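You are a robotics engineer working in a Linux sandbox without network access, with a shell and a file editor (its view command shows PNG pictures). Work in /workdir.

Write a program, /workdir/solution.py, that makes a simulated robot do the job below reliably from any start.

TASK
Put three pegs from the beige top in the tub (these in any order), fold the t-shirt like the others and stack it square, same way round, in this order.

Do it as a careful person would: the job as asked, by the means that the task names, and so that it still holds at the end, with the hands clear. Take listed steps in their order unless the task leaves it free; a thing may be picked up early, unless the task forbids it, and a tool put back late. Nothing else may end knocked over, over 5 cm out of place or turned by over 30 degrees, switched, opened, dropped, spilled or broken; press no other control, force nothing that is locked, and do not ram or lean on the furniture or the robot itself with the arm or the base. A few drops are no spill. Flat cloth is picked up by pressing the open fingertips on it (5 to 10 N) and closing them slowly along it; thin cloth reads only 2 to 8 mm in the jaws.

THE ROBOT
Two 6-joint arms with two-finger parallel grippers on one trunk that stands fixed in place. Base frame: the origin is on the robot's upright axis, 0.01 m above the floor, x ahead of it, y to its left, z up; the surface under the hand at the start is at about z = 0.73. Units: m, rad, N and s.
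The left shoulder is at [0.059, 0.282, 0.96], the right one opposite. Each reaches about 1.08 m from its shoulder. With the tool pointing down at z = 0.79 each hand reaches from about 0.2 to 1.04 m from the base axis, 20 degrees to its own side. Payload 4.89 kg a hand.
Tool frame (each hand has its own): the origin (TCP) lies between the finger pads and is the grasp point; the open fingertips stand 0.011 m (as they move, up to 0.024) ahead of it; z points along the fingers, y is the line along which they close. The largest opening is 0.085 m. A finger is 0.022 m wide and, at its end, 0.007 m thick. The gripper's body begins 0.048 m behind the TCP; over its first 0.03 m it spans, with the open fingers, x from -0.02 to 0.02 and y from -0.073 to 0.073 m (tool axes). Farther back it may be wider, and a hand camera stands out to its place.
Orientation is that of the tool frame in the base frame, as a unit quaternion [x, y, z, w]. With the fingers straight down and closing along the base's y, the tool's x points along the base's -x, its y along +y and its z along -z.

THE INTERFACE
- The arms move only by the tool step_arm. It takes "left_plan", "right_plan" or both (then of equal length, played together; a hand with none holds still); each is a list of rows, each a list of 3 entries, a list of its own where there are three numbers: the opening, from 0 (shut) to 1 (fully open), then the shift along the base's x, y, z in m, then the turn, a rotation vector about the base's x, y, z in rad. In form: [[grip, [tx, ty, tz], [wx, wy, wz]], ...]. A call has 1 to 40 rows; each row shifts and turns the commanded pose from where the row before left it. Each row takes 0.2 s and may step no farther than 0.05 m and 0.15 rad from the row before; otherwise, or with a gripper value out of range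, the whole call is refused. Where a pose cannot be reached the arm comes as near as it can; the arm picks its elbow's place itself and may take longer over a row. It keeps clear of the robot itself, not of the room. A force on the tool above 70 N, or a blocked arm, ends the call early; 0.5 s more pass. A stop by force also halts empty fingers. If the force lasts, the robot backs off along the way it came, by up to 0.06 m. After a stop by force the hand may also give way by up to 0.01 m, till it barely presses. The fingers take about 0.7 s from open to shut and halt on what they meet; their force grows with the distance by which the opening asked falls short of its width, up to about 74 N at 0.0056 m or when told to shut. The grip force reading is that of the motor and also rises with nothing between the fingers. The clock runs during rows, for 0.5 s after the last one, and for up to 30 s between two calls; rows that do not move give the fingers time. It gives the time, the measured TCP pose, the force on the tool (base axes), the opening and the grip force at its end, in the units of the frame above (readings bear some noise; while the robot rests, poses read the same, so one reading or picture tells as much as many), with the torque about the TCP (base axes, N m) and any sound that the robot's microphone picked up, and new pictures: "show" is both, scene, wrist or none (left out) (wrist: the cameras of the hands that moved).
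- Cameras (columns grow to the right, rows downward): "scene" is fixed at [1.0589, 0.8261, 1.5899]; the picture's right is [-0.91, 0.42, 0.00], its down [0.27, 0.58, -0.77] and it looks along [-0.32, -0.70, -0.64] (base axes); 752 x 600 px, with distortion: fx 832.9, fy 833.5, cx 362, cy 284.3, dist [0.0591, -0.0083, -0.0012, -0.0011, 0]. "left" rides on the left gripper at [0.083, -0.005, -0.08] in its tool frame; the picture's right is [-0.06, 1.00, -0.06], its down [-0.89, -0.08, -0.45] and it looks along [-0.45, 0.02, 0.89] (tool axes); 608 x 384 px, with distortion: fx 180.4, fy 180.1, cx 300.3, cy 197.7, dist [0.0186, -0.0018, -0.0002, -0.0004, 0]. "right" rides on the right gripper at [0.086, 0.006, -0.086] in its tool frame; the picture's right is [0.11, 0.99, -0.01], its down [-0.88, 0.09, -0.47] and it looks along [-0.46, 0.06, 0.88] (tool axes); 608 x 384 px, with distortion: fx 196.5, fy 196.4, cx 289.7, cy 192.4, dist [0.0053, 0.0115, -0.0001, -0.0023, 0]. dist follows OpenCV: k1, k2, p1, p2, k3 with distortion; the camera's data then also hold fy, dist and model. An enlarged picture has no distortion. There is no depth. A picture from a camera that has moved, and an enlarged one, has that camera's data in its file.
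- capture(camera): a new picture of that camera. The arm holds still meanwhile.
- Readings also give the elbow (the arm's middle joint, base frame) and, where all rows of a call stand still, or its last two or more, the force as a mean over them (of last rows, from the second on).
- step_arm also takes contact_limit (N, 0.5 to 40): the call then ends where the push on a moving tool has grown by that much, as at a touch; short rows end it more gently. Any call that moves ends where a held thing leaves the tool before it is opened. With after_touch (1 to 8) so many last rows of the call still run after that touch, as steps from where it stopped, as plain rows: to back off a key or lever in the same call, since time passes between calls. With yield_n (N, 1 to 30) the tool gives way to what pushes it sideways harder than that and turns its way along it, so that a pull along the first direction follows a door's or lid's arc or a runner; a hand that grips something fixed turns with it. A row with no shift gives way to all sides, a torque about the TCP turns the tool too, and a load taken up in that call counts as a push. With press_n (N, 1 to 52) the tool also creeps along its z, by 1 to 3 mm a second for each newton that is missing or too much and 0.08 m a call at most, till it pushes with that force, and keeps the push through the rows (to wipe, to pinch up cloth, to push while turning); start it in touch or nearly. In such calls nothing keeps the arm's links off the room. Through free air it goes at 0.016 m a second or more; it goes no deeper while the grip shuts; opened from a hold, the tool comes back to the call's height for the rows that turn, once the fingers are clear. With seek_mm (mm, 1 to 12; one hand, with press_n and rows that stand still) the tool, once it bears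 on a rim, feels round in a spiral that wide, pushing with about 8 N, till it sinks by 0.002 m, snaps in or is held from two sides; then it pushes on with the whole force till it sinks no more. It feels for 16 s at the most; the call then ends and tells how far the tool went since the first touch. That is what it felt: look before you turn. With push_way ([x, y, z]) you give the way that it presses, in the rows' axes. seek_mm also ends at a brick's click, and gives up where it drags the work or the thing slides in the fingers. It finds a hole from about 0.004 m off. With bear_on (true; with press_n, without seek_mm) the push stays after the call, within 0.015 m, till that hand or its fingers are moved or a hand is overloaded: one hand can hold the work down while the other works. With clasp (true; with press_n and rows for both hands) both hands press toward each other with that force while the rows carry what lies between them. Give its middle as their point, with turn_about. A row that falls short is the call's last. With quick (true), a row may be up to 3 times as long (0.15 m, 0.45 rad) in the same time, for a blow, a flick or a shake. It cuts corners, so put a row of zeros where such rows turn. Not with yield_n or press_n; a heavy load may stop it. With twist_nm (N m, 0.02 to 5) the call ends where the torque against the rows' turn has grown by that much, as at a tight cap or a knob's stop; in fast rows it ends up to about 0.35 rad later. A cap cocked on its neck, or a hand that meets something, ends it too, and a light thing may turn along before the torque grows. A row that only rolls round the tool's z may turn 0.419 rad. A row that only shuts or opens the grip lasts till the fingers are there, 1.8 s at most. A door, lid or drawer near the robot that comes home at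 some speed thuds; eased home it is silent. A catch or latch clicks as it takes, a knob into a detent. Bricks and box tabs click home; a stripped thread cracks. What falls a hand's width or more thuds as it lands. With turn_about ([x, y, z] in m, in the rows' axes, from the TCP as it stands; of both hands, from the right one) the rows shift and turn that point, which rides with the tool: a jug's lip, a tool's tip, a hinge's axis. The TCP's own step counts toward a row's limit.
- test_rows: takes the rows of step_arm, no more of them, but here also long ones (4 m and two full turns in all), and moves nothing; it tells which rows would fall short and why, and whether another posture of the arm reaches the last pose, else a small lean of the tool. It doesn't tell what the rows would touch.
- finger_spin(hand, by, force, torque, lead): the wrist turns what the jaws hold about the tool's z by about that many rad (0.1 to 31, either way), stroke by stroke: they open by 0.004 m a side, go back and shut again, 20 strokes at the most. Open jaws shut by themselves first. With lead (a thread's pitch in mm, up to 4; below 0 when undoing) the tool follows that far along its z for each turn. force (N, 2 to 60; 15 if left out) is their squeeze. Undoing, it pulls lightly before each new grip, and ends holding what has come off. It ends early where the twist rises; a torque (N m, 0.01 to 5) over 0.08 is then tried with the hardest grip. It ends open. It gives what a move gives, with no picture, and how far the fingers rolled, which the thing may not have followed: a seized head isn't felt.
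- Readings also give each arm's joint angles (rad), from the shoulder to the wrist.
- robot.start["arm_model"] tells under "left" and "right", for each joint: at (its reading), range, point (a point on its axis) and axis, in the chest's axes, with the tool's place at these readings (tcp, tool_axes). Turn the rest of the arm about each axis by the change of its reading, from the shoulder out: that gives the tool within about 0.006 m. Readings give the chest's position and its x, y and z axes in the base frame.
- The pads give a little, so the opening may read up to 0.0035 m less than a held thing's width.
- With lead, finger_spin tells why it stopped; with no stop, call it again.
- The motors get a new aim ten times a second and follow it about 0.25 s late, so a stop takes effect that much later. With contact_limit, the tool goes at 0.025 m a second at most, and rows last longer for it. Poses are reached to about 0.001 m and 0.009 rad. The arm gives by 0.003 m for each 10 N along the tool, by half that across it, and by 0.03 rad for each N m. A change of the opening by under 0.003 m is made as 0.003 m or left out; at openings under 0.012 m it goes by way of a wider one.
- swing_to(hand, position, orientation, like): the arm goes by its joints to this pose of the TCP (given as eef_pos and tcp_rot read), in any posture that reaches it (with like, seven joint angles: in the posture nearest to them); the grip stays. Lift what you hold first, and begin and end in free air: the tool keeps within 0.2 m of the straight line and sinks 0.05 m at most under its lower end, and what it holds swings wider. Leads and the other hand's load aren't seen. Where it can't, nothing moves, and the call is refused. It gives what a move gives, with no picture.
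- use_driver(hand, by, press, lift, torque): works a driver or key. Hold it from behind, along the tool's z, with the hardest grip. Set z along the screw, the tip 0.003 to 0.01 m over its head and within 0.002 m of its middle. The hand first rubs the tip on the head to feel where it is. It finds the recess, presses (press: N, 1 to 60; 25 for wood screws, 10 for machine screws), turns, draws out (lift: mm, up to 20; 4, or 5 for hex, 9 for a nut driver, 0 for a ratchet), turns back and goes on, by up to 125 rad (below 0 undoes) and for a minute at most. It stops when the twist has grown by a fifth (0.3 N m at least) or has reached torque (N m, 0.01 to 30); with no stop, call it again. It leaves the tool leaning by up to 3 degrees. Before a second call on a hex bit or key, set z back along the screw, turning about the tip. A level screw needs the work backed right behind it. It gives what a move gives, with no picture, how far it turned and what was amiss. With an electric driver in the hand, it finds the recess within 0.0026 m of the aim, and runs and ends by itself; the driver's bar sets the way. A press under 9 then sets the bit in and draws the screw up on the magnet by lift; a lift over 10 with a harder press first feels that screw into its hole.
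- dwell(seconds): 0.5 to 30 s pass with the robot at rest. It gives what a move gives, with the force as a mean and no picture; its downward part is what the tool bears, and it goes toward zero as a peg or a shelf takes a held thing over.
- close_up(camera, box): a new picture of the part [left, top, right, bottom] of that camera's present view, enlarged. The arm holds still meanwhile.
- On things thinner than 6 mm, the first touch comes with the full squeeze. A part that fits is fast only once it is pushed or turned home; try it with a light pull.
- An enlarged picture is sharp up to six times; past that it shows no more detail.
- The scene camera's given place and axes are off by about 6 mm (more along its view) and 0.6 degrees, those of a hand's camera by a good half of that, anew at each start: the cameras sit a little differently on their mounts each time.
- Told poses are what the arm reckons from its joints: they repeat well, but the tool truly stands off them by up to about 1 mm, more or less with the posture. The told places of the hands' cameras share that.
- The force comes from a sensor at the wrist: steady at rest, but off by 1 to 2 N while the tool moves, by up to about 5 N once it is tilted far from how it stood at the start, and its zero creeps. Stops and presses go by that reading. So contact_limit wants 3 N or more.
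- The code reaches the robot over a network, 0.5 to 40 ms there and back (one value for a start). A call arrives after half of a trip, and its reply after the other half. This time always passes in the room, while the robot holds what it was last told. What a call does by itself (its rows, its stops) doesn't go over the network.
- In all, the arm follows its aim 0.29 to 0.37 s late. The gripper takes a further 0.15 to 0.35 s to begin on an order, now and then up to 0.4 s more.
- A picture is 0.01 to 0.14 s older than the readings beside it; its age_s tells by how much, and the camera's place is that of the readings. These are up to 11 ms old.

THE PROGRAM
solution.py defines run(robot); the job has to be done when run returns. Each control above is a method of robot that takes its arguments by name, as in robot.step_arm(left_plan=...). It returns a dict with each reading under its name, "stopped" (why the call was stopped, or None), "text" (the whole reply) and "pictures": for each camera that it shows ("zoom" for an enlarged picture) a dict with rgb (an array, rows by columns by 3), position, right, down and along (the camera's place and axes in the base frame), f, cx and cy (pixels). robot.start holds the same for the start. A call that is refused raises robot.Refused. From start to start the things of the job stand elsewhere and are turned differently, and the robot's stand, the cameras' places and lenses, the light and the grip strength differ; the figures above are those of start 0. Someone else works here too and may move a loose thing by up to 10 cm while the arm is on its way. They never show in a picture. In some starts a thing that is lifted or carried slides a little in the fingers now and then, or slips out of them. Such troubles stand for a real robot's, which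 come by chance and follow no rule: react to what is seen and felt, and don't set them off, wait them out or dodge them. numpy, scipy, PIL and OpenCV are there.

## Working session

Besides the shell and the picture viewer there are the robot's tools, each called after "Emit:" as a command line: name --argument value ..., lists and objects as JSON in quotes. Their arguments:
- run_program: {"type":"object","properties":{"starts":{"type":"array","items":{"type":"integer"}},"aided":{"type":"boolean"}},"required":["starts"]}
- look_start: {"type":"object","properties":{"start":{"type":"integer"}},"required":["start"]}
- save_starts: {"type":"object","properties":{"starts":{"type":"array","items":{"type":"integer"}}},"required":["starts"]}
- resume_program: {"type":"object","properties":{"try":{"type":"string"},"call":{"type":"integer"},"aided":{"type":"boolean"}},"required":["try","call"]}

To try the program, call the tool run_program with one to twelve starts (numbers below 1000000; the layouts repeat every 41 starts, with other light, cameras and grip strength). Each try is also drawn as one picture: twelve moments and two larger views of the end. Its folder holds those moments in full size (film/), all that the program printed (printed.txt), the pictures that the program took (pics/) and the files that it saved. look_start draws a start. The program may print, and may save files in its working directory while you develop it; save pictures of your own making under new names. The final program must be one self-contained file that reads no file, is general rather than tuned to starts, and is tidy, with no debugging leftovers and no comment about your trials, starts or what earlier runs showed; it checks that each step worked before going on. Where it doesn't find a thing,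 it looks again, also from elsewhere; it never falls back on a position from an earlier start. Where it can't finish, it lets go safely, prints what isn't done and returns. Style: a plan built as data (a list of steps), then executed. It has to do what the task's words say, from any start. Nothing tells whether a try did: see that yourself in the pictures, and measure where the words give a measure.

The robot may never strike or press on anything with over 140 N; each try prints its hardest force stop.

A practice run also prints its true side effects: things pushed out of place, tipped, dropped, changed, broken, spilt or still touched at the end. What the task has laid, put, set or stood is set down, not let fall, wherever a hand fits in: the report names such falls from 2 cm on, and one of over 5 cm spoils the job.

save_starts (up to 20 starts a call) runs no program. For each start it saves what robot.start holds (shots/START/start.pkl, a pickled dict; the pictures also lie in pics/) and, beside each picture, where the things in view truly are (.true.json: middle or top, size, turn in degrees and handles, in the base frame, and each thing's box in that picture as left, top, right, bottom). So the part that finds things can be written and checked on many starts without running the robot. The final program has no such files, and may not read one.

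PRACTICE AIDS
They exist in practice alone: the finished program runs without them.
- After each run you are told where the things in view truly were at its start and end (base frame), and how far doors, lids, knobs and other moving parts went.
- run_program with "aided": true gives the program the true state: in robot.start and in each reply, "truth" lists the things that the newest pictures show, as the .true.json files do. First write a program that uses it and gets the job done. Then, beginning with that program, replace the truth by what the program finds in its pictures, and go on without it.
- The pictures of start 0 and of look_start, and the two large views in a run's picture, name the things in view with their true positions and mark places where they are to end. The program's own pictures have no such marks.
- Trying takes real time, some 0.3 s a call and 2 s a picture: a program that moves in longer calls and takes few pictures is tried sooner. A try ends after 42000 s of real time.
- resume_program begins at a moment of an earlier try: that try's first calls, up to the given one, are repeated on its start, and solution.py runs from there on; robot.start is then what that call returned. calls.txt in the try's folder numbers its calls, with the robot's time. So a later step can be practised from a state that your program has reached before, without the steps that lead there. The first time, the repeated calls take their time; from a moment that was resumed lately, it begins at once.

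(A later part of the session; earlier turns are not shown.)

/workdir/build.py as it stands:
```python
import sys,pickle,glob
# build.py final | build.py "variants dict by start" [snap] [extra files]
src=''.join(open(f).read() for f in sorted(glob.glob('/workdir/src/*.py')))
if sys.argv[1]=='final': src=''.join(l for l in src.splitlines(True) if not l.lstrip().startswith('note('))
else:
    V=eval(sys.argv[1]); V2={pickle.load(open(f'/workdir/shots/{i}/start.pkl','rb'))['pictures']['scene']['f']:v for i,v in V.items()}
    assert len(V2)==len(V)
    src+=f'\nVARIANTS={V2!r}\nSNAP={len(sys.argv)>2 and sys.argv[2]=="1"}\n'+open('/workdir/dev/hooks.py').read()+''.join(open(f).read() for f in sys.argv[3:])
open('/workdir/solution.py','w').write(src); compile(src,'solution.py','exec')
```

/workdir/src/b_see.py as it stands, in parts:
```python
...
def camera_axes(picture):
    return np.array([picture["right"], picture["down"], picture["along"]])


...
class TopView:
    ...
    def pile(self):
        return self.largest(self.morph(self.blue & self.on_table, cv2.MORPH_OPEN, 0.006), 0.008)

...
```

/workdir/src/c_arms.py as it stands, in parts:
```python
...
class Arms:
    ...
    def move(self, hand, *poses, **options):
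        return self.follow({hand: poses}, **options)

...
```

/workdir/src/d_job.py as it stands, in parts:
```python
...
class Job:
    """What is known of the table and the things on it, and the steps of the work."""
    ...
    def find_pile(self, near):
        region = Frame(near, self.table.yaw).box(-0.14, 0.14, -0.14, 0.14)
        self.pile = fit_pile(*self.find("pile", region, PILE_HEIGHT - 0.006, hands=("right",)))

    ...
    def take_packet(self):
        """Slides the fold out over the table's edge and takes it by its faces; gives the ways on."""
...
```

```bash
cd /workdir && cat rs.py && cat dev/stepstack.py && ls runs/063_start140 runs/063_start140/film && cat mont.py
```

```text
import sys,glob,pickle,re,os,numpy as np
# rs.py RUN step "variants" snap [last step]: solution that goes on from the first call of a step in the tries of RUN
run,step,V=sys.argv[1],sys.argv[2],eval(sys.argv[3]); snap=len(sys.argv)>4 and sys.argv[4]=='1'; stop=sys.argv[5] if len(sys.argv)>5 else None
ST={}
for d in sorted(glob.glob(f'runs/{run}_*')):
    st=int(d.split('start')[1]); log=open(d+'/log.txt').read()
    m=re.search(r'^\[(\d+)\] '+step+r'[/ ]',log,re.M)
    if not m: continue
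    n=int(m[1])-1
    x=pickle.load(open(sorted(glob.glob(d+f'/v*_{step}.pkl'))[0],'rb')); x.pop('truth')
    clock=float(open(d+'/calls.txt').read().split('\n%d '%n)[1].split()[0])
    x['fv']=float(re.search(r'fence \[ *\S+ +([-\d.]+)',log)[1]); x['K']=V.get(st,V.get('all',{}))
    p=re.search(r'packet \(\(([\d.]+)\), \(([\d.]+)',log); x['packet']=p and (float(p[1]),float(p[2]))
    ST[clock]=x; print(os.path.basename(d),n,end='; ')
os.system(f'python3 build.py "{{}}" {int(snap)}')
open('solution.py','a').write(f'''
from numpy import array
ST={ST!r}
def _restore(j):
    x=ST[min(ST,key=lambda c:abs(c-j.arms.reading['clock']))]
    j.z=x['z0']; j.table=Frame(*x['table']); j.tub=Box(Frame(*x['tub']),.1,.1); j.pile=Box(Frame(*x['pile']),.169,.152)
    if 'back' in x: j.lie=Frame(*x['back']); j.shirt_at=j.lie.at(.18,0)
    else: j.shirt_at=j.table.at(.2,0)
    if x['packet'] and 'back' in x: j.packet=Box(j.lie.moved(x['packet'][0]/2),*x['packet'])
    j.arms.fence=j.table.moved(.25,x['fv'],np.pi/2)
    for h in HANDS: j.arms.mounts[h].error=x['err'][h]
_n=[s.__name__ for _,s in PLAN]
PLAN=[('restore',_restore)]+PLAN[_n.index({step!r}):{f"_n.index({stop!r})+1" if stop else ""}]
'''+''.join(open(f).read() for f in os.environ.get('X','').split()))

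def _shot(j, tag):
    r = j.arms.robot
    if not hasattr(j, 'sc'): j.sc = r.capture(camera='scene')['pictures']['scene']
    p = j.sc; ray = camera_axes(p) @ (j.arms.pose('right')[:3] - [0, 0, .05] - p['position'])
    c = np.array([p['cx'], p['cy']]) + p['f'] * ray[:2] / ray[2]; h = p['f'] * .17 / ray[2]
    c = np.clip(c, h, np.array([752, 600]) - h - 1)
    z = r.close_up(camera='scene', box=[int(x) for x in (*(c - h), *(c + h))])['pictures']['zoom']
    cv2.imwrite(f's{r.n:03d}_{tag}.jpg', z['rgb'][:, :, ::-1])
    cv2.imwrite(f'w{r.n:03d}_{tag}.jpg', r.capture(camera='right')['pictures']['right']['rgb'][:, :, ::-1])
def _stack(self):
    self.find_pile(self.pile.frame.origin)
    lift, lay, leave = self.take_packet()
    _shot(self, 'take')
    for p in [lift[0], (lift[0] + lift[1]) / 2, *lift[1:]]: self.arms.move("right", p, speed=0.14); _shot(self, 'lift')
    for p in lay: self.arms.move("right", p, speed=0.08); _shot(self, 'lay')
    self.arms.move("right", leave[0], speed=0.008, gap=0.05)
    self.arms.move("right", *leave[1:], speed=0.08)
PLAN = [(n, _stack if s is Job.stack else s) for n, s in PLAN]
runs/063_start140:
calls.txt
film
film.png
log.txt
pics
printed.txt
solution.py
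v005_survey.jpg
v005_survey.pkl
v007_survey.jpg
v007_survey.pkl
v010_survey.jpg
v010_survey.pkl
v031_survey.jpg
v031_survey.pkl
v033_survey.jpg
v033_survey.pkl
v035_survey.jpg
v035_survey.pkl
v038_survey.jpg
v038_survey.pkl
v040_stow_pegs.jpg
v040_stow_pegs.pkl
v042_stow_pegs.jpg
v042_stow_pegs.pkl
v044_stow_pegs.jpg
v044_stow_pegs.pkl
v050_stow_pegs.jpg
v050_stow_pegs.pkl
v055_stow_pegs.jpg
v055_stow_pegs.pkl
v057_stow_pegs.jpg
v057_stow_pegs.pkl
v059_stow_pegs.jpg
v059_stow_pegs.pkl
v065_stow_pegs.jpg
v065_stow_pegs.pkl
v070_stow_pegs.jpg
v070_stow_pegs.pkl
v072_stow_pegs.jpg
v072_stow_pegs.pkl
v074_stow_pegs.jpg
v074_stow_pegs.pkl
v080_stow_pegs.jpg
v080_stow_pegs.pkl
v085_stow_pegs.jpg
v085_stow_pegs.pkl
v088_open_hem.jpg
v088_open_hem.pkl
v090_open_cuffs.jpg
v090_open_cuffs.pkl
v092_turn_over.jpg
v092_turn_over.pkl
v104_settle.jpg
v104_settle.pkl
v106_spread_sleeves.jpg
v106_spread_sleeves.pkl
v108_fold_sides.jpg
v108_fold_sides.pkl
v116_fold_sides.jpg
v116_fold_sides.pkl
v124_fold_sides.jpg
v124_fold_sides.pkl
v126_fold_half.jpg
v126_fold_half.pkl
v133_fold_half.jpg
v133_fold_half.pkl
v134_fold_half.jpg
v134_fold_half.pkl
v140_fold_half.jpg
v140_fold_half.pkl
v142_stack.jpg
v142_stack.pkl
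v147_stack.jpg
v147_stack.pkl
v157_check_stack.jpg
v157_check_stack.pkl

runs/063_start140/film:
00_0s.png
01_22s.png
02_43s.png
03_72s.png
04_87s.png
05_107s.png
06_129s.png
07_156s.png
08_185s.png
09_234s.png
10_278s.png
11_312s.png
import sys,cv2,numpy as np,os
# usage: mont.py out cols scale files...
out,cols,sc=sys.argv[1],int(sys.argv[2]),float(sys.argv[3])
ims=[]
for f in sys.argv[4:]:
    crop=None
    if '@' in f: f,c=f.split('@'); crop=[int(x) for x in c.split(',')]
    im=cv2.imread(f)
    if crop: im=im[crop[1]:crop[3],crop[0]:crop[2]]
    im=cv2.resize(im,None,fx=sc,fy=sc,interpolation=cv2.INTER_AREA if sc<1 else cv2.INTER_CUBIC)
    parts=f.split('/')
    cv2.putText(im,(parts[1][:3]+parts[1][9:].rjust(4)+' ' if parts[0]=='runs' else '')+os.path.basename(f)[:-4],(4,14),0,.45,(0,255,255),1); ims.append(im)
H=max(i.shape[0] for i in ims);W=max(i.shape[1] for i in ims)
rows=(len(ims)+cols-1)//cols
M=np.zeros((rows*H,cols*W,3),np.uint8)
for k,i in enumerate(ims): M[k//cols*H:k//cols*H+i.shape[0],k%cols*W:k%cols*W+i.shape[1]]=i
cv2.imwrite(out,M)
```

```bash
cd /workdir && cat src/c_arms.py
```

```text
# ---------------------------------------------------------------- the arms

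class Arms:
    """Moves the hands through poses and takes pictures with their cameras."""

    def __init__(self, robot):
        self.robot, self.reading = robot, robot.start
        self.asked_gap = {hand: min(self.gap(hand), OPEN) for hand in HANDS}
        self.mounts = {hand: Mount(self.raw_picture(hand), *self.tool(hand)) for hand in HANDS}
        self.fence = None       # the table's end by the wall; u points away from the wall

    def tool(self, hand):
        return (np.array(self.reading[hand + "_eef_pos"]),
                Rotation.from_quat(self.reading[hand + "_tcp_rot"]))

    def pose(self, hand):
        return pose_of(*self.tool(hand))

    def gap(self, hand):
        return self.reading[hand + "_finger_gap"]

    def squeeze(self, hand):
        return self.reading[hand + "_grip_force"]

    def raw_picture(self, hand):
        return self.robot.capture(camera=hand)["pictures"][hand]

    def picture(self, hand, around=None, z=None):
        """What a hand's camera sees, enlarged round some points if they are given."""
        mount = self.mounts[hand]
        if around is None:
            return mount.corrected(self.raw_picture(hand))
        tcp, rotation = self.tool(hand)
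        points = np.column_stack([around, np.full(len(around), z)])
        rays = (rotation.inv().apply(points - tcp) - mount.place) @ mount.axes.T
        pixels = mount.lens["f"] * rays[:, :2] / rays[:, 2:] + [mount.lens["cx"], mount.lens["cy"]]
        full = np.array([mount.columns, mount.rows])
        share = max(((np.ptp(pixels, axis=0) + 24) / full).max(), 0.25)
        if share > 0.85:
            return mount.corrected(self.raw_picture(hand))
        low = np.clip((pixels.min(0) + pixels.max(0) - share * full) / 2, 0, (1 - share) * full)
        box = [int(edge) for edge in (*low, *(low + share * full))]
        return mount.corrected(self.robot.close_up(camera=hand, box=box)["pictures"]["zoom"])

    def _play(self, rows, **options):
        """Plays rows; tells whether a touch that was asked for ended them."""
        self.reading = self.robot.step_arm(**{hand + "_plan": rows[hand] for hand in rows}, **options)
        reason = self.reading["stopped"] or ""
        touched = "as was asked" in reason
        if reason and not touched and "left the tool" not in reason:
            raise Trouble("an arm met something in its way")
        return touched

    def _row(self, hand, shift=(0, 0, 0), turn=(0, 0, 0)):
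        return [float(np.clip(self.asked_gap[hand] / OPEN, 0, 1)),
                [float(x) for x in shift], [float(x) for x in turn]]

    def _rows(self, hand, track):
        return [self._row(hand, tcp_of(b) - tcp_of(a), (attitude(b) * attitude(a).inv()).as_rotvec())
                for a, b in zip(track, track[1:])]

    def clear_of_wall(self, hand, tip, fingers):
        pan, out, _ = arm_shape(hand, tip, fingers)
        outermost = shoulder(hand)[:2] + (np.maximum(out, UPPER_ARM) * heading(pan)).T
        return self.fence is None or self.fence.local(outermost)[..., 0] > WALL_MARGIN

    def can_follow(self, hand, poses):
        if not all(self.clear_of_wall(hand, pose[:3], fingers_of(pose)) for pose in poses):
            return False
        rows = self._rows(hand, [*np.linspace(self.pose(hand), poses[0], 6), *poses[1:]])
        return "fall short" not in self.robot.test_rows(**{hand + "_plan": rows})["text"]

    def follow(self, paths, speed=0.22, gap=None, **options):
        """Takes the hands in step through their poses; tells whether a touch ended the move."""
        hands, goals = list(paths), np.array(list(zip(*paths.values())))
        if gap is not None:
            self.asked_gap.update({hand: gap for hand in hands})
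        while len(goals):
            track, legs = [np.array([self.pose(hand) for hand in hands])], [0]
            for leg, goal in enumerate(goals):
                shift = max(length(way[:3]) for way in goal - track[-1])
                turn = max(abs(way[3]) + length(way[4:]) for way in goal - track[-1])
                count = 1 + int(max(shift / (speed * ROW_TIME), turn / ROW_TURN))
                track.extend(np.linspace(track[-1], goal, count + 1)[1:])
                legs += [leg] * (count - 1) + [leg + 1]
            track = np.array(track[:MOST_ROWS + 1])
            rows = {hand: self._rows(hand, track[:, i]) for i, hand in enumerate(hands)}
            if self._play(rows, **options):
                return True
            off = np.linalg.norm(track[..., :3] - [self.pose(hand)[:3] for hand in hands], axis=-1).max(1)
            if self.reading["stopped"]:     # what was held is gone: the move goes on
                goals = goals[legs[off.argmin()]:]
            elif off[-1] > 0.012:           # a pose is out of reach: on to the next one
                goals = goals[legs[max(off.argmin() - 1, 0)] + 1:]
            else:
                goals = goals[legs[len(track) - 1]:]
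        return False

    def move(self, hand, *poses, **options):
        return self.follow({hand: poses}, **options)

    def set_jaws(self, hands, gap):
        self.asked_gap.update({hand: gap for hand in hands})
        self._play({hand: [self._row(hand)] for hand in hands})

    def press_and_shut(self, hands, force, toward):
        """Presses the open fingertips down; the finger on one side stays put and the other comes to it."""
        rows = {}
        for hand in hands:
            rows[hand] = [self._row(hand)] * 5
            opening = self.asked_gap[hand]
            gaps, step = np.linspace(opening, 0, int(opening / 0.006) + 2, retstep=True)
            for gap in gaps[1:]:
                self.asked_gap[hand] = gap
                rows[hand].append(self._row(hand, (*(-step / 2 * toward), 0)))
            rows[hand] += [self._row(hand)] * 5
        self._play(rows, press_n=force, push_way=[0, 0, -1])

    def travel(self, hand, pose, clear_z, gap=None):
        """Takes one hand to a pose by a way no lower than clear_z, the other standing aside."""
        self.park(OTHER[hand], clear_z)
        self._hop(hand, pose, clear_z, gap)

    def park(self, hand, clear_z):
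        rest = make_pose((0.5, {"left": 0.46, "right": -0.4}[hand]), 1.06, -SIDE[hand] * 0.8)
        if length(self.pose(hand)[:3] - rest[:3]) > 0.02:
            self._hop(hand, rest, clear_z, None)

    def _hop(self, hand, pose, clear_z, gap):
        ends = (self.pose(hand), pose)
        raised = [leaned(hand, shifted(end, z=clear_z - end[2])) for end in ends if end[2] < clear_z - 0.005]
        self.move(hand, *raised, pose, gap=gap)

    def viewpoint(self, points, z, hands=HANDS, above=None, yaws=None, lowest=0.2):
        """The hand and pose from which all points show, as nearly from above as can be."""
        middle = np.mean(points, 0)
        above = middle if above is None else above
        rings = np.vstack([middle + share * (points - middle) for share in (1, 0.87, 0.74)])
        targets = np.column_stack([rings, np.full(len(rings), z)])
        best = (np.inf, None, None)
        for hand in hands:
            mount = self.mounts[hand]
            toward = Frame(above, bearing(above - shoulder(hand)[:2]))
            back, aside, height = (grid.ravel() for grid in np.meshgrid(
                np.arange(-0.03, 0.31, 0.03), [-0.05, 0, 0.05], np.arange(lowest, 0.58, 0.035)))
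            eyes = np.column_stack([toward.at(-back, aside), z + height])
            price = 2 * np.hypot(back, aside) / height + height
            now = self.pose(hand)
            for yaw, out, over in product(np.radians(np.arange(-120, 121, 30)) if yaws is None else yaws,
                                          (-0.15, 0, 0.15, 0.3, 0.45), (-0.17, 0, 0.17)):
                lean = out * toward.u + over * toward.v
                tool = attitude(make_pose((0, 0), 0, yaw, lean)).as_matrix()
                tips = eyes + tool @ ([0, 0, TIP] - mount.place)
                hidden = ~mount.shows((targets - eyes[:, None]) @ tool @ mount.axes.T, 10)
                cost = (price + 3 * hidden.sum(1) + 0.2 * np.linalg.norm(tips - now[:3], axis=1)
                        + 0.03 * abs(yaw - now[3]) + 0.1 * length(lean))
                cost[~((stretch(hand, tips, tool[:, 2]) < STRETCH - 0.01) & (tips[:, 2] > z + 0.085)
                       & self.clear_of_wall(hand, tips, tool[:, 2]))] = np.inf
                if cost.min() < best[0]:
                    tip = tips[cost.argmin()]
                    best = (cost.min(), hand, make_pose(tip, tip[2], yaw, lean))
        if best[1] is None:
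            raise Trouble("no hand can get a view of the work")
        return best[1:]
```

```bash
cd /workdir && cat > dev/stepstack2.py <<'E'

def _shot(j, tag):
    r = j.arms.robot
    if not hasattr(j, 'sc'): j.sc = r.capture(camera='scene')['pictures']['scene']
    p = j.sc; ray = camera_axes(p) @ (np.array([*j.pile.frame.origin, j.z + .08]) - p['position'])
    c = np.array([p['cx'], p['cy']]) + p['f'] * ray[:2] / ray[2]; h = p['f'] * .2 / ray[2]
    c = np.clip(c, h, np.array([752, 600]) - h - 1)
    z = r.close_up(camera='scene', box=[int(x) for x in (*(c - h), *(c + h))])['pictures']['zoom']
    cv2.imwrite(f's{r.n:03d}_{tag}.jpg', z['rgb'][:, :, ::-1])
    cv2.imwrite(f'w{r.n:03d}_{tag}.jpg', r.capture(camera='right')['pictures']['right']['rgb'][:, :, ::-1])
def _stack(self):
    self.find_pile(self.pile.frame.origin)
    lift, lay, leave = self.take_packet()
    self.arms.move("right", *lift, speed=0.14); _shot(self, 'lift')
    self.arms.move("right", *lay[:2], speed=0.08); _shot(self, 'lay1')
    self.arms.move("right", *lay[2:], speed=0.08); _shot(self, 'lay')
    self.arms.move("right", leave[0], speed=0.008, gap=0.05); _shot(self, 'open')
    self.arms.move("right", leave[1], speed=0.08); _shot(self, 'back')
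    self.arms.move("right", leave[2], speed=0.08); _shot(self, 'up')
    self.arms.move("right", leave[3], speed=0.08)
PLAN = [(n, _stack if s is Job.stack else s) for n, s in PLAN]
E
rm -f runs/B0*; for s in 138 140; do ln -s 063_start$s runs/B01_start$s; done; X=dev/stepstack2.py python3 rs.py B01 stack "{'all':{}}" 0
```

```text
B01_start138 145; B01_start140 140; 
```

Emit:
resume_program --try "063_start140" --call 140 --aided true

```text
start 140: the program ran to its end; ended at 314 s after 36 calls; force stops 0; side effects: none; picture: runs/064_start140/film.png
truly, at the start (base frame, m): peg middle [0.692, 0.046, 0.749], turned -64.0 degrees; shirt tub top [0.888, 0.16, 0.748], turned -97.0 degrees; peg middle [0.762, 0.155, 0.749], turned -92.0 degrees; peg middle [0.796, 0.067, 0.749], turned -92.0 degrees; striped t-shirt middle [0.875, -0.132, 0.747], its own corners (two of the hem, then the upper outer ends) [[0.682, -0.02, 0.746], [0.71, -0.287, 0.748], [0.926, -0.225, 0.769], [0.944, 0.081, 0.747]], the middle of its top edge [1.035, -0.121, 0.745], 100% lying open; folded blue t-shirt middle [0.899, -0.452, 0.773]; folded green t-shirt middle [0.9, -0.46, 0.753]; tub middle [0.888, 0.16, 0.76], turned -97.0 degrees
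truly, at the end (base frame, m): peg middle [0.914, 0.157, 0.753], turned -98.0 degrees; shirt tub top [0.889, 0.16, 0.748], turned -97.0 degrees; peg middle [0.893, 0.159, 0.753], turned -97.0 degrees; peg middle [0.869, 0.161, 0.753], turned -98.0 degrees; striped t-shirt middle [0.877, -0.425, 0.796], its own corners (two of the hem, then the upper outer ends) [[0.955, -0.472, 0.799], [0.919, -0.52, 0.795], [0.918, -0.424, 0.797], [0.846, -0.462, 0.803]], the middle of its top edge [0.935, -0.477, 0.806], 27% lying open
Stopped: the shirt does not lie square on the pile. Not done: make sure that it lies square.
```

Emit:
resume_program --try "063_start138" --call 145 --aided true

```text
start 138: the program ran to its end; ended at 341 s after 38 calls; force stops 0; side effects: none; picture: runs/065_start138/film.png
truly, at the start (base frame, m): peg middle [0.676, 0.074, 0.74], turned -80.0 degrees; shirt tub top [0.874, 0.161, 0.74], turned -72.0 degrees; peg middle [0.761, 0.203, 0.74], turned -92.0 degrees; peg middle [0.735, 0.033, 0.74], turned -111.0 degrees; striped t-shirt middle [0.846, -0.144, 0.739], its own corners (two of the hem, then the upper outer ends) [[0.659, -0.019, 0.737], [0.682, -0.287, 0.74], [0.959, -0.336, 0.738], [0.83, -0.074, 0.749]], the middle of its top edge [1.009, -0.121, 0.737], 95% lying open; tub middle [0.874, 0.161, 0.75], turned -72.0 degrees
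truly, at the end (base frame, m): peg middle [0.9, 0.167, 0.744], turned -72.0 degrees; shirt tub top [0.874, 0.161, 0.739], turned -72.0 degrees; peg middle [0.88, 0.161, 0.744], turned -73.0 degrees; peg middle [0.855, 0.154, 0.744], turned -72.0 degrees; striped t-shirt middle [0.836, -0.572, 0.772], its own corners (two of the hem, then the upper outer ends) [[0.775, -0.456, 0.791], [0.848, -0.523, 0.775], [0.935, -0.523, 0.785], [0.873, -0.598, 0.782]], the middle of its top edge [0.873, -0.513, 0.795], 28% lying open
Stopped: the shirt does not lie square on the pile. Not done: make sure that it lies square.
```

```bash
cd /workdir && rm -f pics/m0.png pics/m1.png; python3 mont.py pics/m0.png 6 0.45 runs/064_start140/s[0-9]*.jpg runs/065_start138/s[0-9]*.jpg; python3 mont.py pics/m1.png 3 0.9 runs/064_start140/w[0-9]*.jpg runs/065_start138/w[0-9]*.jpg; grep result runs/064_start140/log.txt runs/065_start138/log.txt
```

```text
runs/064_start140/log.txt:result [0.177 0.147] [ 29. -22.   1.   1.] -0.05 pile [0.168 0.152]
runs/065_start138/log.txt:result [0.17  0.161] [ 76. -81.  20.  20.] -0.1 pile [0.17  0.153]
```

View /workdir/pics/m0.png

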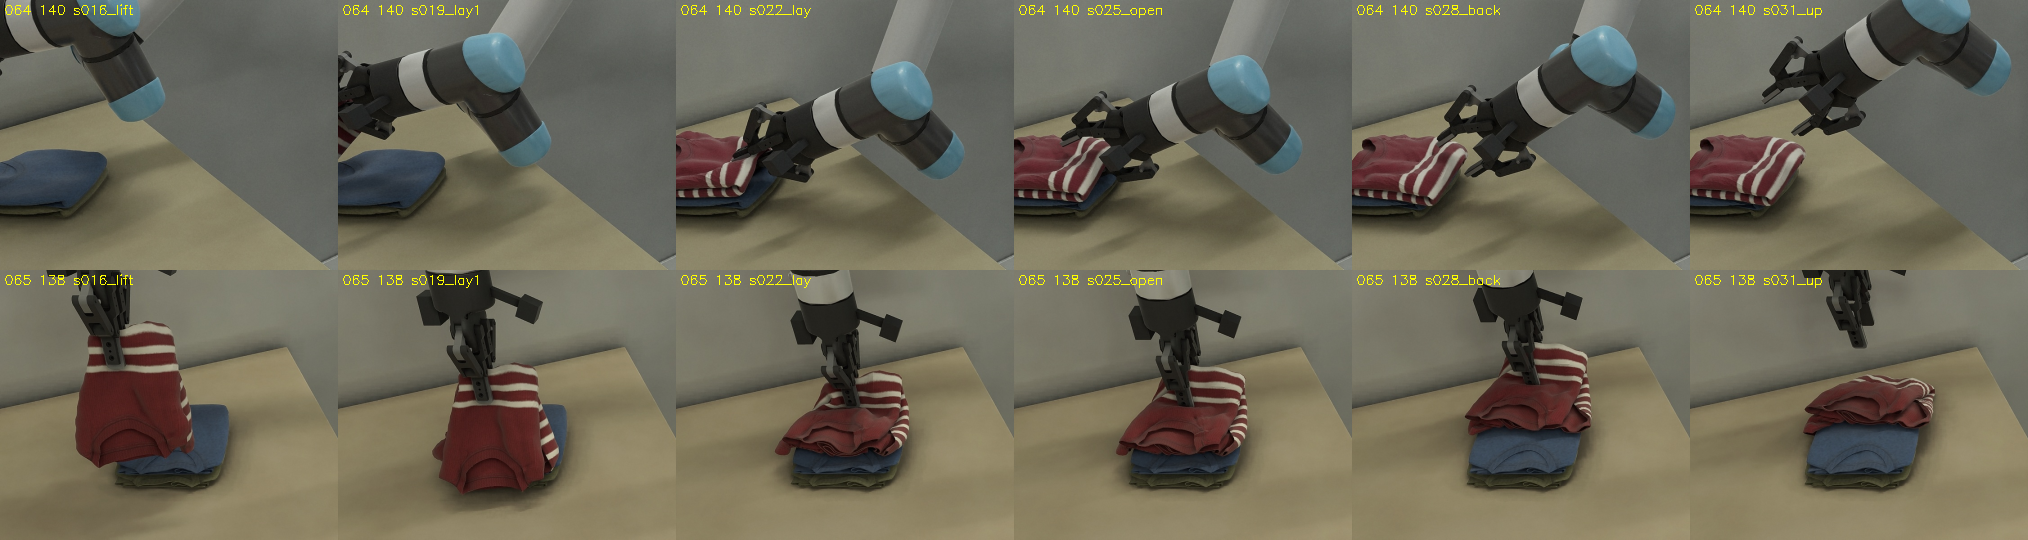

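View /workdir/pics/m1.png

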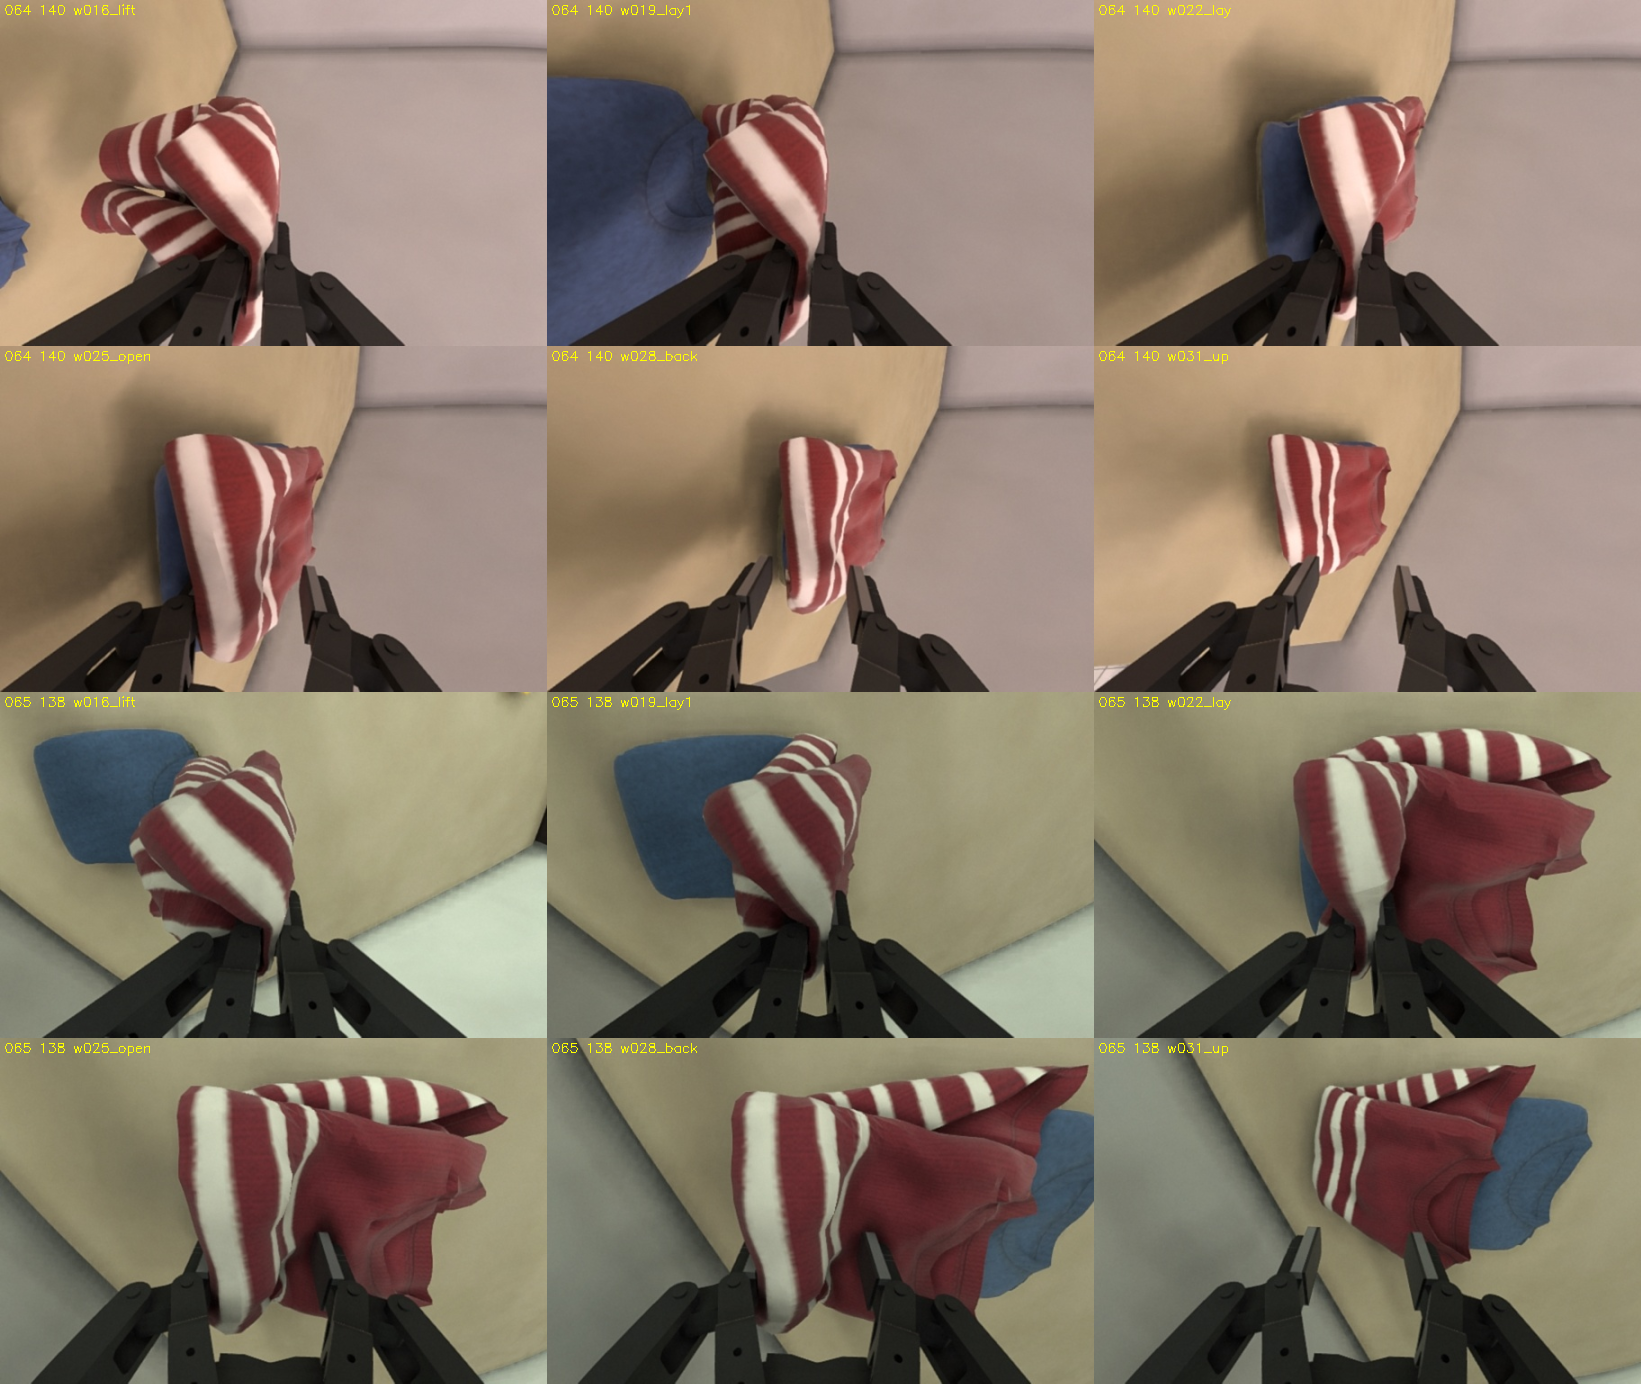

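```bash
cd /workdir && for d in runs/062_* runs/063_*; do echo -n "$(basename $d) "; grep -h -E '^choice|^result' $d/log.txt | tr -d '()' | tr '\n' ' '; grep -h '^packet' $d/log.txt | head -1 | cut -c1-30; done; sed -n 1,140p src/a_geom.py
```

```text
062_start123 choice 0.0, 0.12, 0.44 0.0411 result [0.175 0.138] [ 2. 10.  0. -3.] 0.06 pile [0.166 0.15 ] packet ((0.1687), (0.1434)) [0
062_start124 choice 0.0, 0.12, 0.44 0.0447 result [0.175 0.147] [ 5.  1. -6.  4.] 0.01 pile [0.17  0.153] packet ((0.1732), (0.1497)) [ 
062_start126 choice 0.0, 0.12, 0.44 0.0423 result [0.169 0.147] [1. 3. 9. 0.] -0.02 pile [0.167 0.149] packet ((0.1693), (0.1444)) [0
062_start127 choice -0.3, 0.12, 0.8 0.0399 result [0.174 0.143] [ 5. -1.  1.  1.] 0.02 pile [0.167 0.151] packet ((0.1690), (0.1525)) [0
062_start128 choice 0.0, 0.12, 0.44 0.0396 result [0.179 0.133] [ 1. 10. -6. -5.] 0.04 pile [0.169 0.152] packet ((0.1678), (0.1471)) [0
062_start129 choice -0.15, 0.12, 0.44 0.0402 result [0.173 0.138] [ 1.  7. -1. -6.] -0.04 pile [0.168 0.151] packet ((0.1670), (0.1409)) [0
062_start131 choice -0.4499, 0.12, 0.8 0.0357 result [0.174 0.147] [ 4.  1. -1. -1.] -0.02 pile [0.169 0.152] packet ((0.1707), (0.1430)) [ 
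062_start133 choice 0.0, 0.12, 0.44 0.0427 result [0.172 0.128] [-1. -0. -9. -6.] -0.06 pile [0.169 0.152] packet ((0.1650), (0.1427)) [0
062_start134 choice 0.0, 0.27, 0.44 0.0400 result [0.172 0.141] [ 2.  2. -2. -3.] 0.02 pile [0.169 0.152] packet ((0.1616), (0.1441)) [0
062_start135 choice 0.0, 0.12, 0.44 0.0388 result [0.176 0.14 ] [ 5.  4. -1. -5.] 0.02 pile [0.168 0.151] packet ((0.1688), (0.1469)) [0
062_start95 choice -0.3, 0.12, 0.44 0.0360 result [0.175 0.14 ] [ 6. -1. -1. -7.] 0.0 pile [0.17  0.152] packet ((0.1653), (0.1454)) [0
062_start99 choice 0.0, 0.12, 0.44 0.0418 result [0.172 0.141] [-0.  3.  1. -1.] -0.02 pile [0.167 0.15 ] packet ((0.1685), (0.1473)) [0
063_start125 choice 0.0, 0.27, 0.44 0.0329 result [0.183 0.142] [ 4. 10.  4. -1.] -0.05 pile [0.168 0.151] packet ((0.1673), (0.1502)) [0
063_start130 choice -0.15, 0.12, 0.44 0.0369 result [0.171 0.151] [ 6. -2.  5.  3.] 0.0 pile [0.167 0.151] packet ((0.1736), (0.1515)) [0
063_start132 choice -0.3, 0.12, 0.44 0.0390 result [0.17  0.146] [ 7. -3.  5. -1.] -0.06 pile [0.169 0.152] packet ((0.1710), (0.1493)) [ 
063_start136 choice 0.0, 0.12, 0.44 0.0391 result [0.182 0.145] [ 2. 11.  3. -6.] 0.0 pile [0.169 0.151] packet ((0.1656), (0.1602)) [0
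063_start137 choice 0.0, 0.12, 0.44 0.0405 result [0.185 0.149] [-0. 14.  1. -1.] -0.02 pile [0.17  0.153] packet ((0.1691), (0.1599)) [0
063_start138 choice 0.0, 0.12, 1.5 0.0440 result [0.148 0.156] [ 69. -81.  26.   3.] -0.13 pile [0.17  0.153] packet ((0.1685), (0.1616)) [0
063_start139 choice 0.0, 0.12, 1.3 0.0400 result [0.172 0.156] [ 3. -0.  5.  5.] 0.04 pile [0.17  0.153] packet ((0.1742), (0.1534)) [ 
063_start140 choice 0.0, 0.12, 0.44 0.0433 result [0.172 0.145] [ 52. -51.   4.  -3.] -0.09 pile [0.169 0.152] packet ((0.1691), (0.1540)) [0
063_start141 choice 0.0, 0.27, 0.44 0.0400 result [0.187 0.149] [ 6. 18.  7.  1.] -0.05 pile [0.165 0.149] packet ((0.1706), (0.1568)) [0
063_start142 choice -0.3, 0.12, 0.44 0.0398 result [0.192 0.134] [ 0. 24. -9. -0.] -0.02 pile [0.17  0.152] packet ((0.1715), (0.1592)) [0
063_start170 choice -0.15, 0.12, 0.44 0.0373 result [0.175 0.144] [ 7.  2. -0. -1.] -0.01 pile [0.166 0.15 ] packet ((0.1691), (0.1452)) [0
063_start179 choice 0.0, 0.12, 1.5 0.0406 result [0.172 0.154] [ 6. -2.  6.  1.] 0.01 pile [0.168 0.153] packet ((0.1719), (0.1571)) [0
"""Pegs into the tub, then the t-shirt folded like those on the pile and stacked on it.

The shirt lies face up, so it is first turned over by drawing it across the table's near
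edge.  Its sides are folded onto its back and its collar is folded over to the hem, which
brings the chest to the top.  That packet is slid to the table's edge, taken by its fold
and laid on the pile, collar on collar.

A pose is [x, y, z, yaw, lean_x, lean_y]: the place of the shut fingertips, the hand's turn
about the vertical, and the way (length: the angle) that the fingers point off straight down.
"""
from collections import namedtuple
from itertools import combinations, product

import cv2
import numpy as np
from scipy import ndimage, optimize
from scipy.spatial.transform import Rotation

HANDS = ("left", "right")
SIDE = {"left": 1, "right": -1}
OTHER = {"left": "right", "right": "left"}
OPEN = 0.085        # widest gap of the jaws
FINGER = 0.022      # width of a finger
TIP = 0.023         # nearly shut fingertips stand this far ahead of the TCP
ROW_TIME, ROW_TURN, MOST_ROWS = 0.2, 0.145, 40
UPPER_ARM = 0.425
WALL_MARGIN = 0.057  # least distance of the arm's joints from the table's end by the wall
STRETCH = 0.803     # most that is asked of upper arm and forearm together
EASY_STRETCH = STRETCH - 0.015
DOWN = Rotation.from_quat([0, 1, 0, 0])


class Trouble(Exception):
    """A step cannot be finished."""


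# ---------------------------------------------------------------- geometry

def heading(angle):
    return np.array([np.cos(angle), np.sin(angle)])


def bearing(vector):
    return float(np.arctan2(vector[1], vector[0]))


def length(vector):
    return float(np.linalg.norm(vector))


def nearest_turn(angle, to, period=np.pi):
    """The angle, shifted by whole periods to lie nearest to another."""
    return to + (angle - to + period / 2) % period - period / 2


class Frame:
    """Axes on the table: u ahead, v to the left of it."""

    def __init__(self, origin, yaw):
        self.origin, self.yaw = np.array(origin[:2], float), float(yaw)
        self.u, self.v = heading(yaw), heading(yaw + np.pi / 2)

    def at(self, u, v):
        return self.origin + np.multiply.outer(u, self.u) + np.multiply.outer(v, self.v)

    def world(self, points):
        points = np.asarray(points)
        return self.at(points[..., 0], points[..., 1])

    def local(self, points):
        return (np.asarray(points) - self.origin) @ np.array([self.u, self.v]).T

    def moved(self, u, v=0.0, turn=0.0):
        return Frame(self.at(u, v), self.yaw + turn)

    def box(self, u0, u1, v0, v1):
        return self.world([(u0, v0), (u1, v0), (u1, v1), (u0, v1)])


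class Box(namedtuple("Box", "frame length width")):
    """A rectangle about its frame's origin, its length along u."""

    def corners(self, margin=0.0):
        u, v = self.length / 2 + margin, self.width / 2 + margin
        return self.frame.box(-u, u, -v, v)

    def border(self):
        return np.linspace(self.corners(), np.roll(self.corners(), 1, 0), 12).reshape(-1, 2)

    def near_end(self):
        return self.frame.moved(-self.length / 2)


def make_pose(xy, z, yaw, lean=(0.0, 0.0)):
    return np.array([xy[0], xy[1], z, yaw, lean[0], lean[1]], float)


def shifted(pose, xy=(0.0, 0.0), z=0.0):
    return pose + [xy[0], xy[1], z, 0, 0, 0]


def attitude(pose):
    lean = Rotation.from_rotvec([pose[5], -pose[4], 0])
    return lean * Rotation.from_rotvec([0, 0, pose[3]]) * DOWN


def fingers_of(pose):
    return attitude(pose).apply([0, 0, 1])


def tcp_of(pose):
    return pose[:3] - TIP * fingers_of(pose)


def skimming(pose, gap, z):
    """The pose with the lowest corner of the fingertips at height z."""
    across, closing, _ = np.abs(attitude(pose).as_matrix()[2])
    return shifted(pose, z=z - pose[2] + FINGER / 2 * across + (gap / 2 + 0.007) * closing)


def pose_of(tcp, rotation):
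    fingers = rotation.apply([0, 0, 1])
    lean = heading(bearing(fingers)) * np.arctan2(length(fingers[:2]), -fingers[2])
    upright = Rotation.from_rotvec([-lean[1], lean[0], 0]) * rotation
    tip = tcp + TIP * fingers
    return make_pose(tip, tip[2], bearing(upright.apply([-1, 0, 0])), lean)


def shoulder(hand):
    return np.array([0.06, SIDE[hand] * 0.42, 0.96])


def arm_shape(hand, tip, fingers):
    """The arm's pan, and how far out and up its forearm ends, for one or many fingertip places."""
    wrist = tip - (0.242 + TIP) * fingers - shoulder(hand)
    radius = np.maximum(np.hypot(wrist[..., 0], wrist[..., 1]), 0.14)
    pan = np.arctan2(wrist[..., 1], wrist[..., 0]) + SIDE[hand] * np.arcsin(0.133 / radius)
    link = np.cross(fingers, np.stack([-np.sin(pan), np.cos(pan), 0 * pan], -1))
    joint = wrist - 0.1 * link / np.linalg.norm(link, axis=-1, keepdims=True)
    return pan, joint[..., 0] * np.cos(pan) + joint[..., 1] * np.sin(pan), joint[..., 2]
```

```bash
cd /workdir && cat build.py && cat dev/ed.py && ls dev && cat dev/hooks.py 2>/dev/null | head -80
```

```text
import sys,pickle,glob
# build.py final | build.py "variants dict by start" [snap] [extra files]
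src=''.join(open(f).read() for f in sorted(glob.glob('/workdir/src/*.py')))
if sys.argv[1]=='final': src=''.join(l for l in src.splitlines(True) if not l.lstrip().startswith('note('))
else:
    V=eval(sys.argv[1]); V2={pickle.load(open(f'/workdir/shots/{i}/start.pkl','rb'))['pictures']['scene']['f']:v for i,v in V.items()}
    assert len(V2)==len(V)
    src+=f'\nVARIANTS={V2!r}\nSNAP={len(sys.argv)>2 and sys.argv[2]=="1"}\n'+open('/workdir/dev/hooks.py').read()+''.join(open(f).read() for f in sys.argv[3:])
open('/workdir/solution.py','w').write(src); compile(src,'solution.py','exec')
def sub(f,a,b):
    s=open(f).read(); assert s.count(a)==1,(f,a,s.count(a)); open(f,'w').write(s.replace(a,b))
def between(f,a,b,new):
    s=open(f).read(); i=s.index(a); j=s.index(b,i) if b else len(s); open(f,'w').write(s[:i]+new+s[j:])
G,S,A,J=['/workdir/src/'+n for n in ('a_geom.py','b_see.py','c_arms.py','d_job.py')]
common.py
e1.py
e2.py
e3.py
ed.py
endsheet.py
fin.py
fronts.py
hemf.py
hooks.py
joints.py
last.sh
lib0.py
moved.py
offl.py
p95.py
piles.py
pk.py
probe_wall.py
rel.py
relsheet.sh
rep.sh
side.py
sides.py
stepstack.py
stepstack2.py
t_see.py
takeshot.py
tmp.py
tops.py
tubs.py
vis.py
vp99.py


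# ---- development hooks
import time as _time, pickle as _pickle, sys as _sys, traceback as _tb
_run = run
class _Spy:
    def __init__(s, robot):
        s.r = robot; s.start = robot.start; s.Refused = robot.Refused; s.n = 0; s.t0 = _time.time(); s.log = open('log.txt', 'w', buffering=1); s.truth = None; s.k = 0
    def note(s, *a):
        import re; print(re.sub(r'(\d\.\d{4})\d+', r'\1', ' '.join(map(str, a)).replace('np.float64', '')), file=s.log)
    def where(s):
        return '/'.join(f.name for f in _tb.extract_stack() if hasattr(Job, f.name) and f.name not in ('travel', '__init__'))
    def __getattr__(s, name):
        def call(**k):
            w = s.where()
            cloth = name == 'step_arm' and not w.startswith(('survey', 'stow')) and 'look' not in w and w and (any(0 < k[p][-1][0] < .2 or k[p][-1][0] == 0 for p in k if p.endswith('_plan')))
            L = getattr(s.r, name)(**k); s.n += 1
            if L.get('truth'): s.truth = L['truth']
            if name == 'step_arm':
                s.note(f"[{s.n}] {w} t={L['clock']:.1f} w={_time.time()-s.t0:.0f}", *[f"| {h[0]} {L[h+'_eef_pos']} F{L[h+'_contact_force']} g{L[h+'_finger_gap']} {L[h+'_grip_force']}" for h in HANDS if h+'_plan' in k], (L['stopped'] or '')[:150])
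                if SNAP and not w.startswith(('survey', 'stow')) and 'look' not in w and any(k[p][-1][0] == 0 and L[p[:-5]+'_finger_gap'] > .0005 for p in k if p.endswith('_plan')):
                    p = s.r.capture(camera='scene')['pictures']['scene']; s.n += 1
                    cv2.imwrite(f's{s.n:03d}_{w.split("/")[0]}.jpg', p['rgb'][:, :, ::-1])
            return L
        return call
_view = Job.view
def _view2(self, hand, points, height, zoom=True):
    v = _view(self, hand, points, height, zoom); s = self.arms.robot
    im = v.rgb[:, :, ::-1].copy(); im[~v.seen] //= 2
    name = f'v{s.n:03d}_{s.where().split("/")[0]}'
    cv2.imwrite(name + '.jpg', im, [1, 93])
    _pickle.dump(dict(corner=v.corner, z=v.z, eye=v.eye, hand=hand, truth=s.truth, err={h: self.arms.mounts[h].error for h in HANDS}, z0=self.z,
        **{k: (f.origin, f.yaw) for k, f in (('table', self.table), ('back', self.lie), ('pile', self.pile and self.pile.frame), ('tub', self.tub and self.tub.frame)) if f}), open(name + '.pkl', 'wb'))
    s.note('   view', name, hand, np.round(v.eye, 3))
    return v
Job.view = _view2
def run(robot):
    spy = _Spy(robot)
    K.update(VARIANTS.get(robot.start['pictures'].get('scene',{}).get('f'), {})) if 'K' in globals() else 0
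    globals()['note'] = spy.note
    jobs = []; init = Job.__init__
    def init2(self, r): init(self, r); jobs.append(self)
    Job.__init__ = init2
    try: _run(spy)
    finally:
        j = jobs[0]
        spy.note('z', j.z, 'table', j.table and (j.table.origin, j.table.yaw), 'pile', j.pile and (j.pile.frame.origin, j.pile.frame.yaw, j.pile[1:]), 'err', {h: np.round(j.arms.mounts[h].error*1000, 1) for h in HANDS})

_pl=Arms._play
def _pl2(self,rows,**o):
    want={h:self.tool(h)[0]+np.sum([r[1] for r in rows[h]],0) for h in rows}
    r=_pl(self,rows,**o)
    for h in rows:
        e=self.tool(h)[0]-want[h]
        if not r and 'press_n' not in o and length(e)>.006: note('SHORT',h,np.round(e,3),self.reading[h+'_joint angles'],self.reading[h+'_elbow'],round(pose_stretch(h,self.pose(h)),3),self.reading['text'][:400].replace('\n',' ').split('clock')[0])
    return r
Arms._play=_pl2
```

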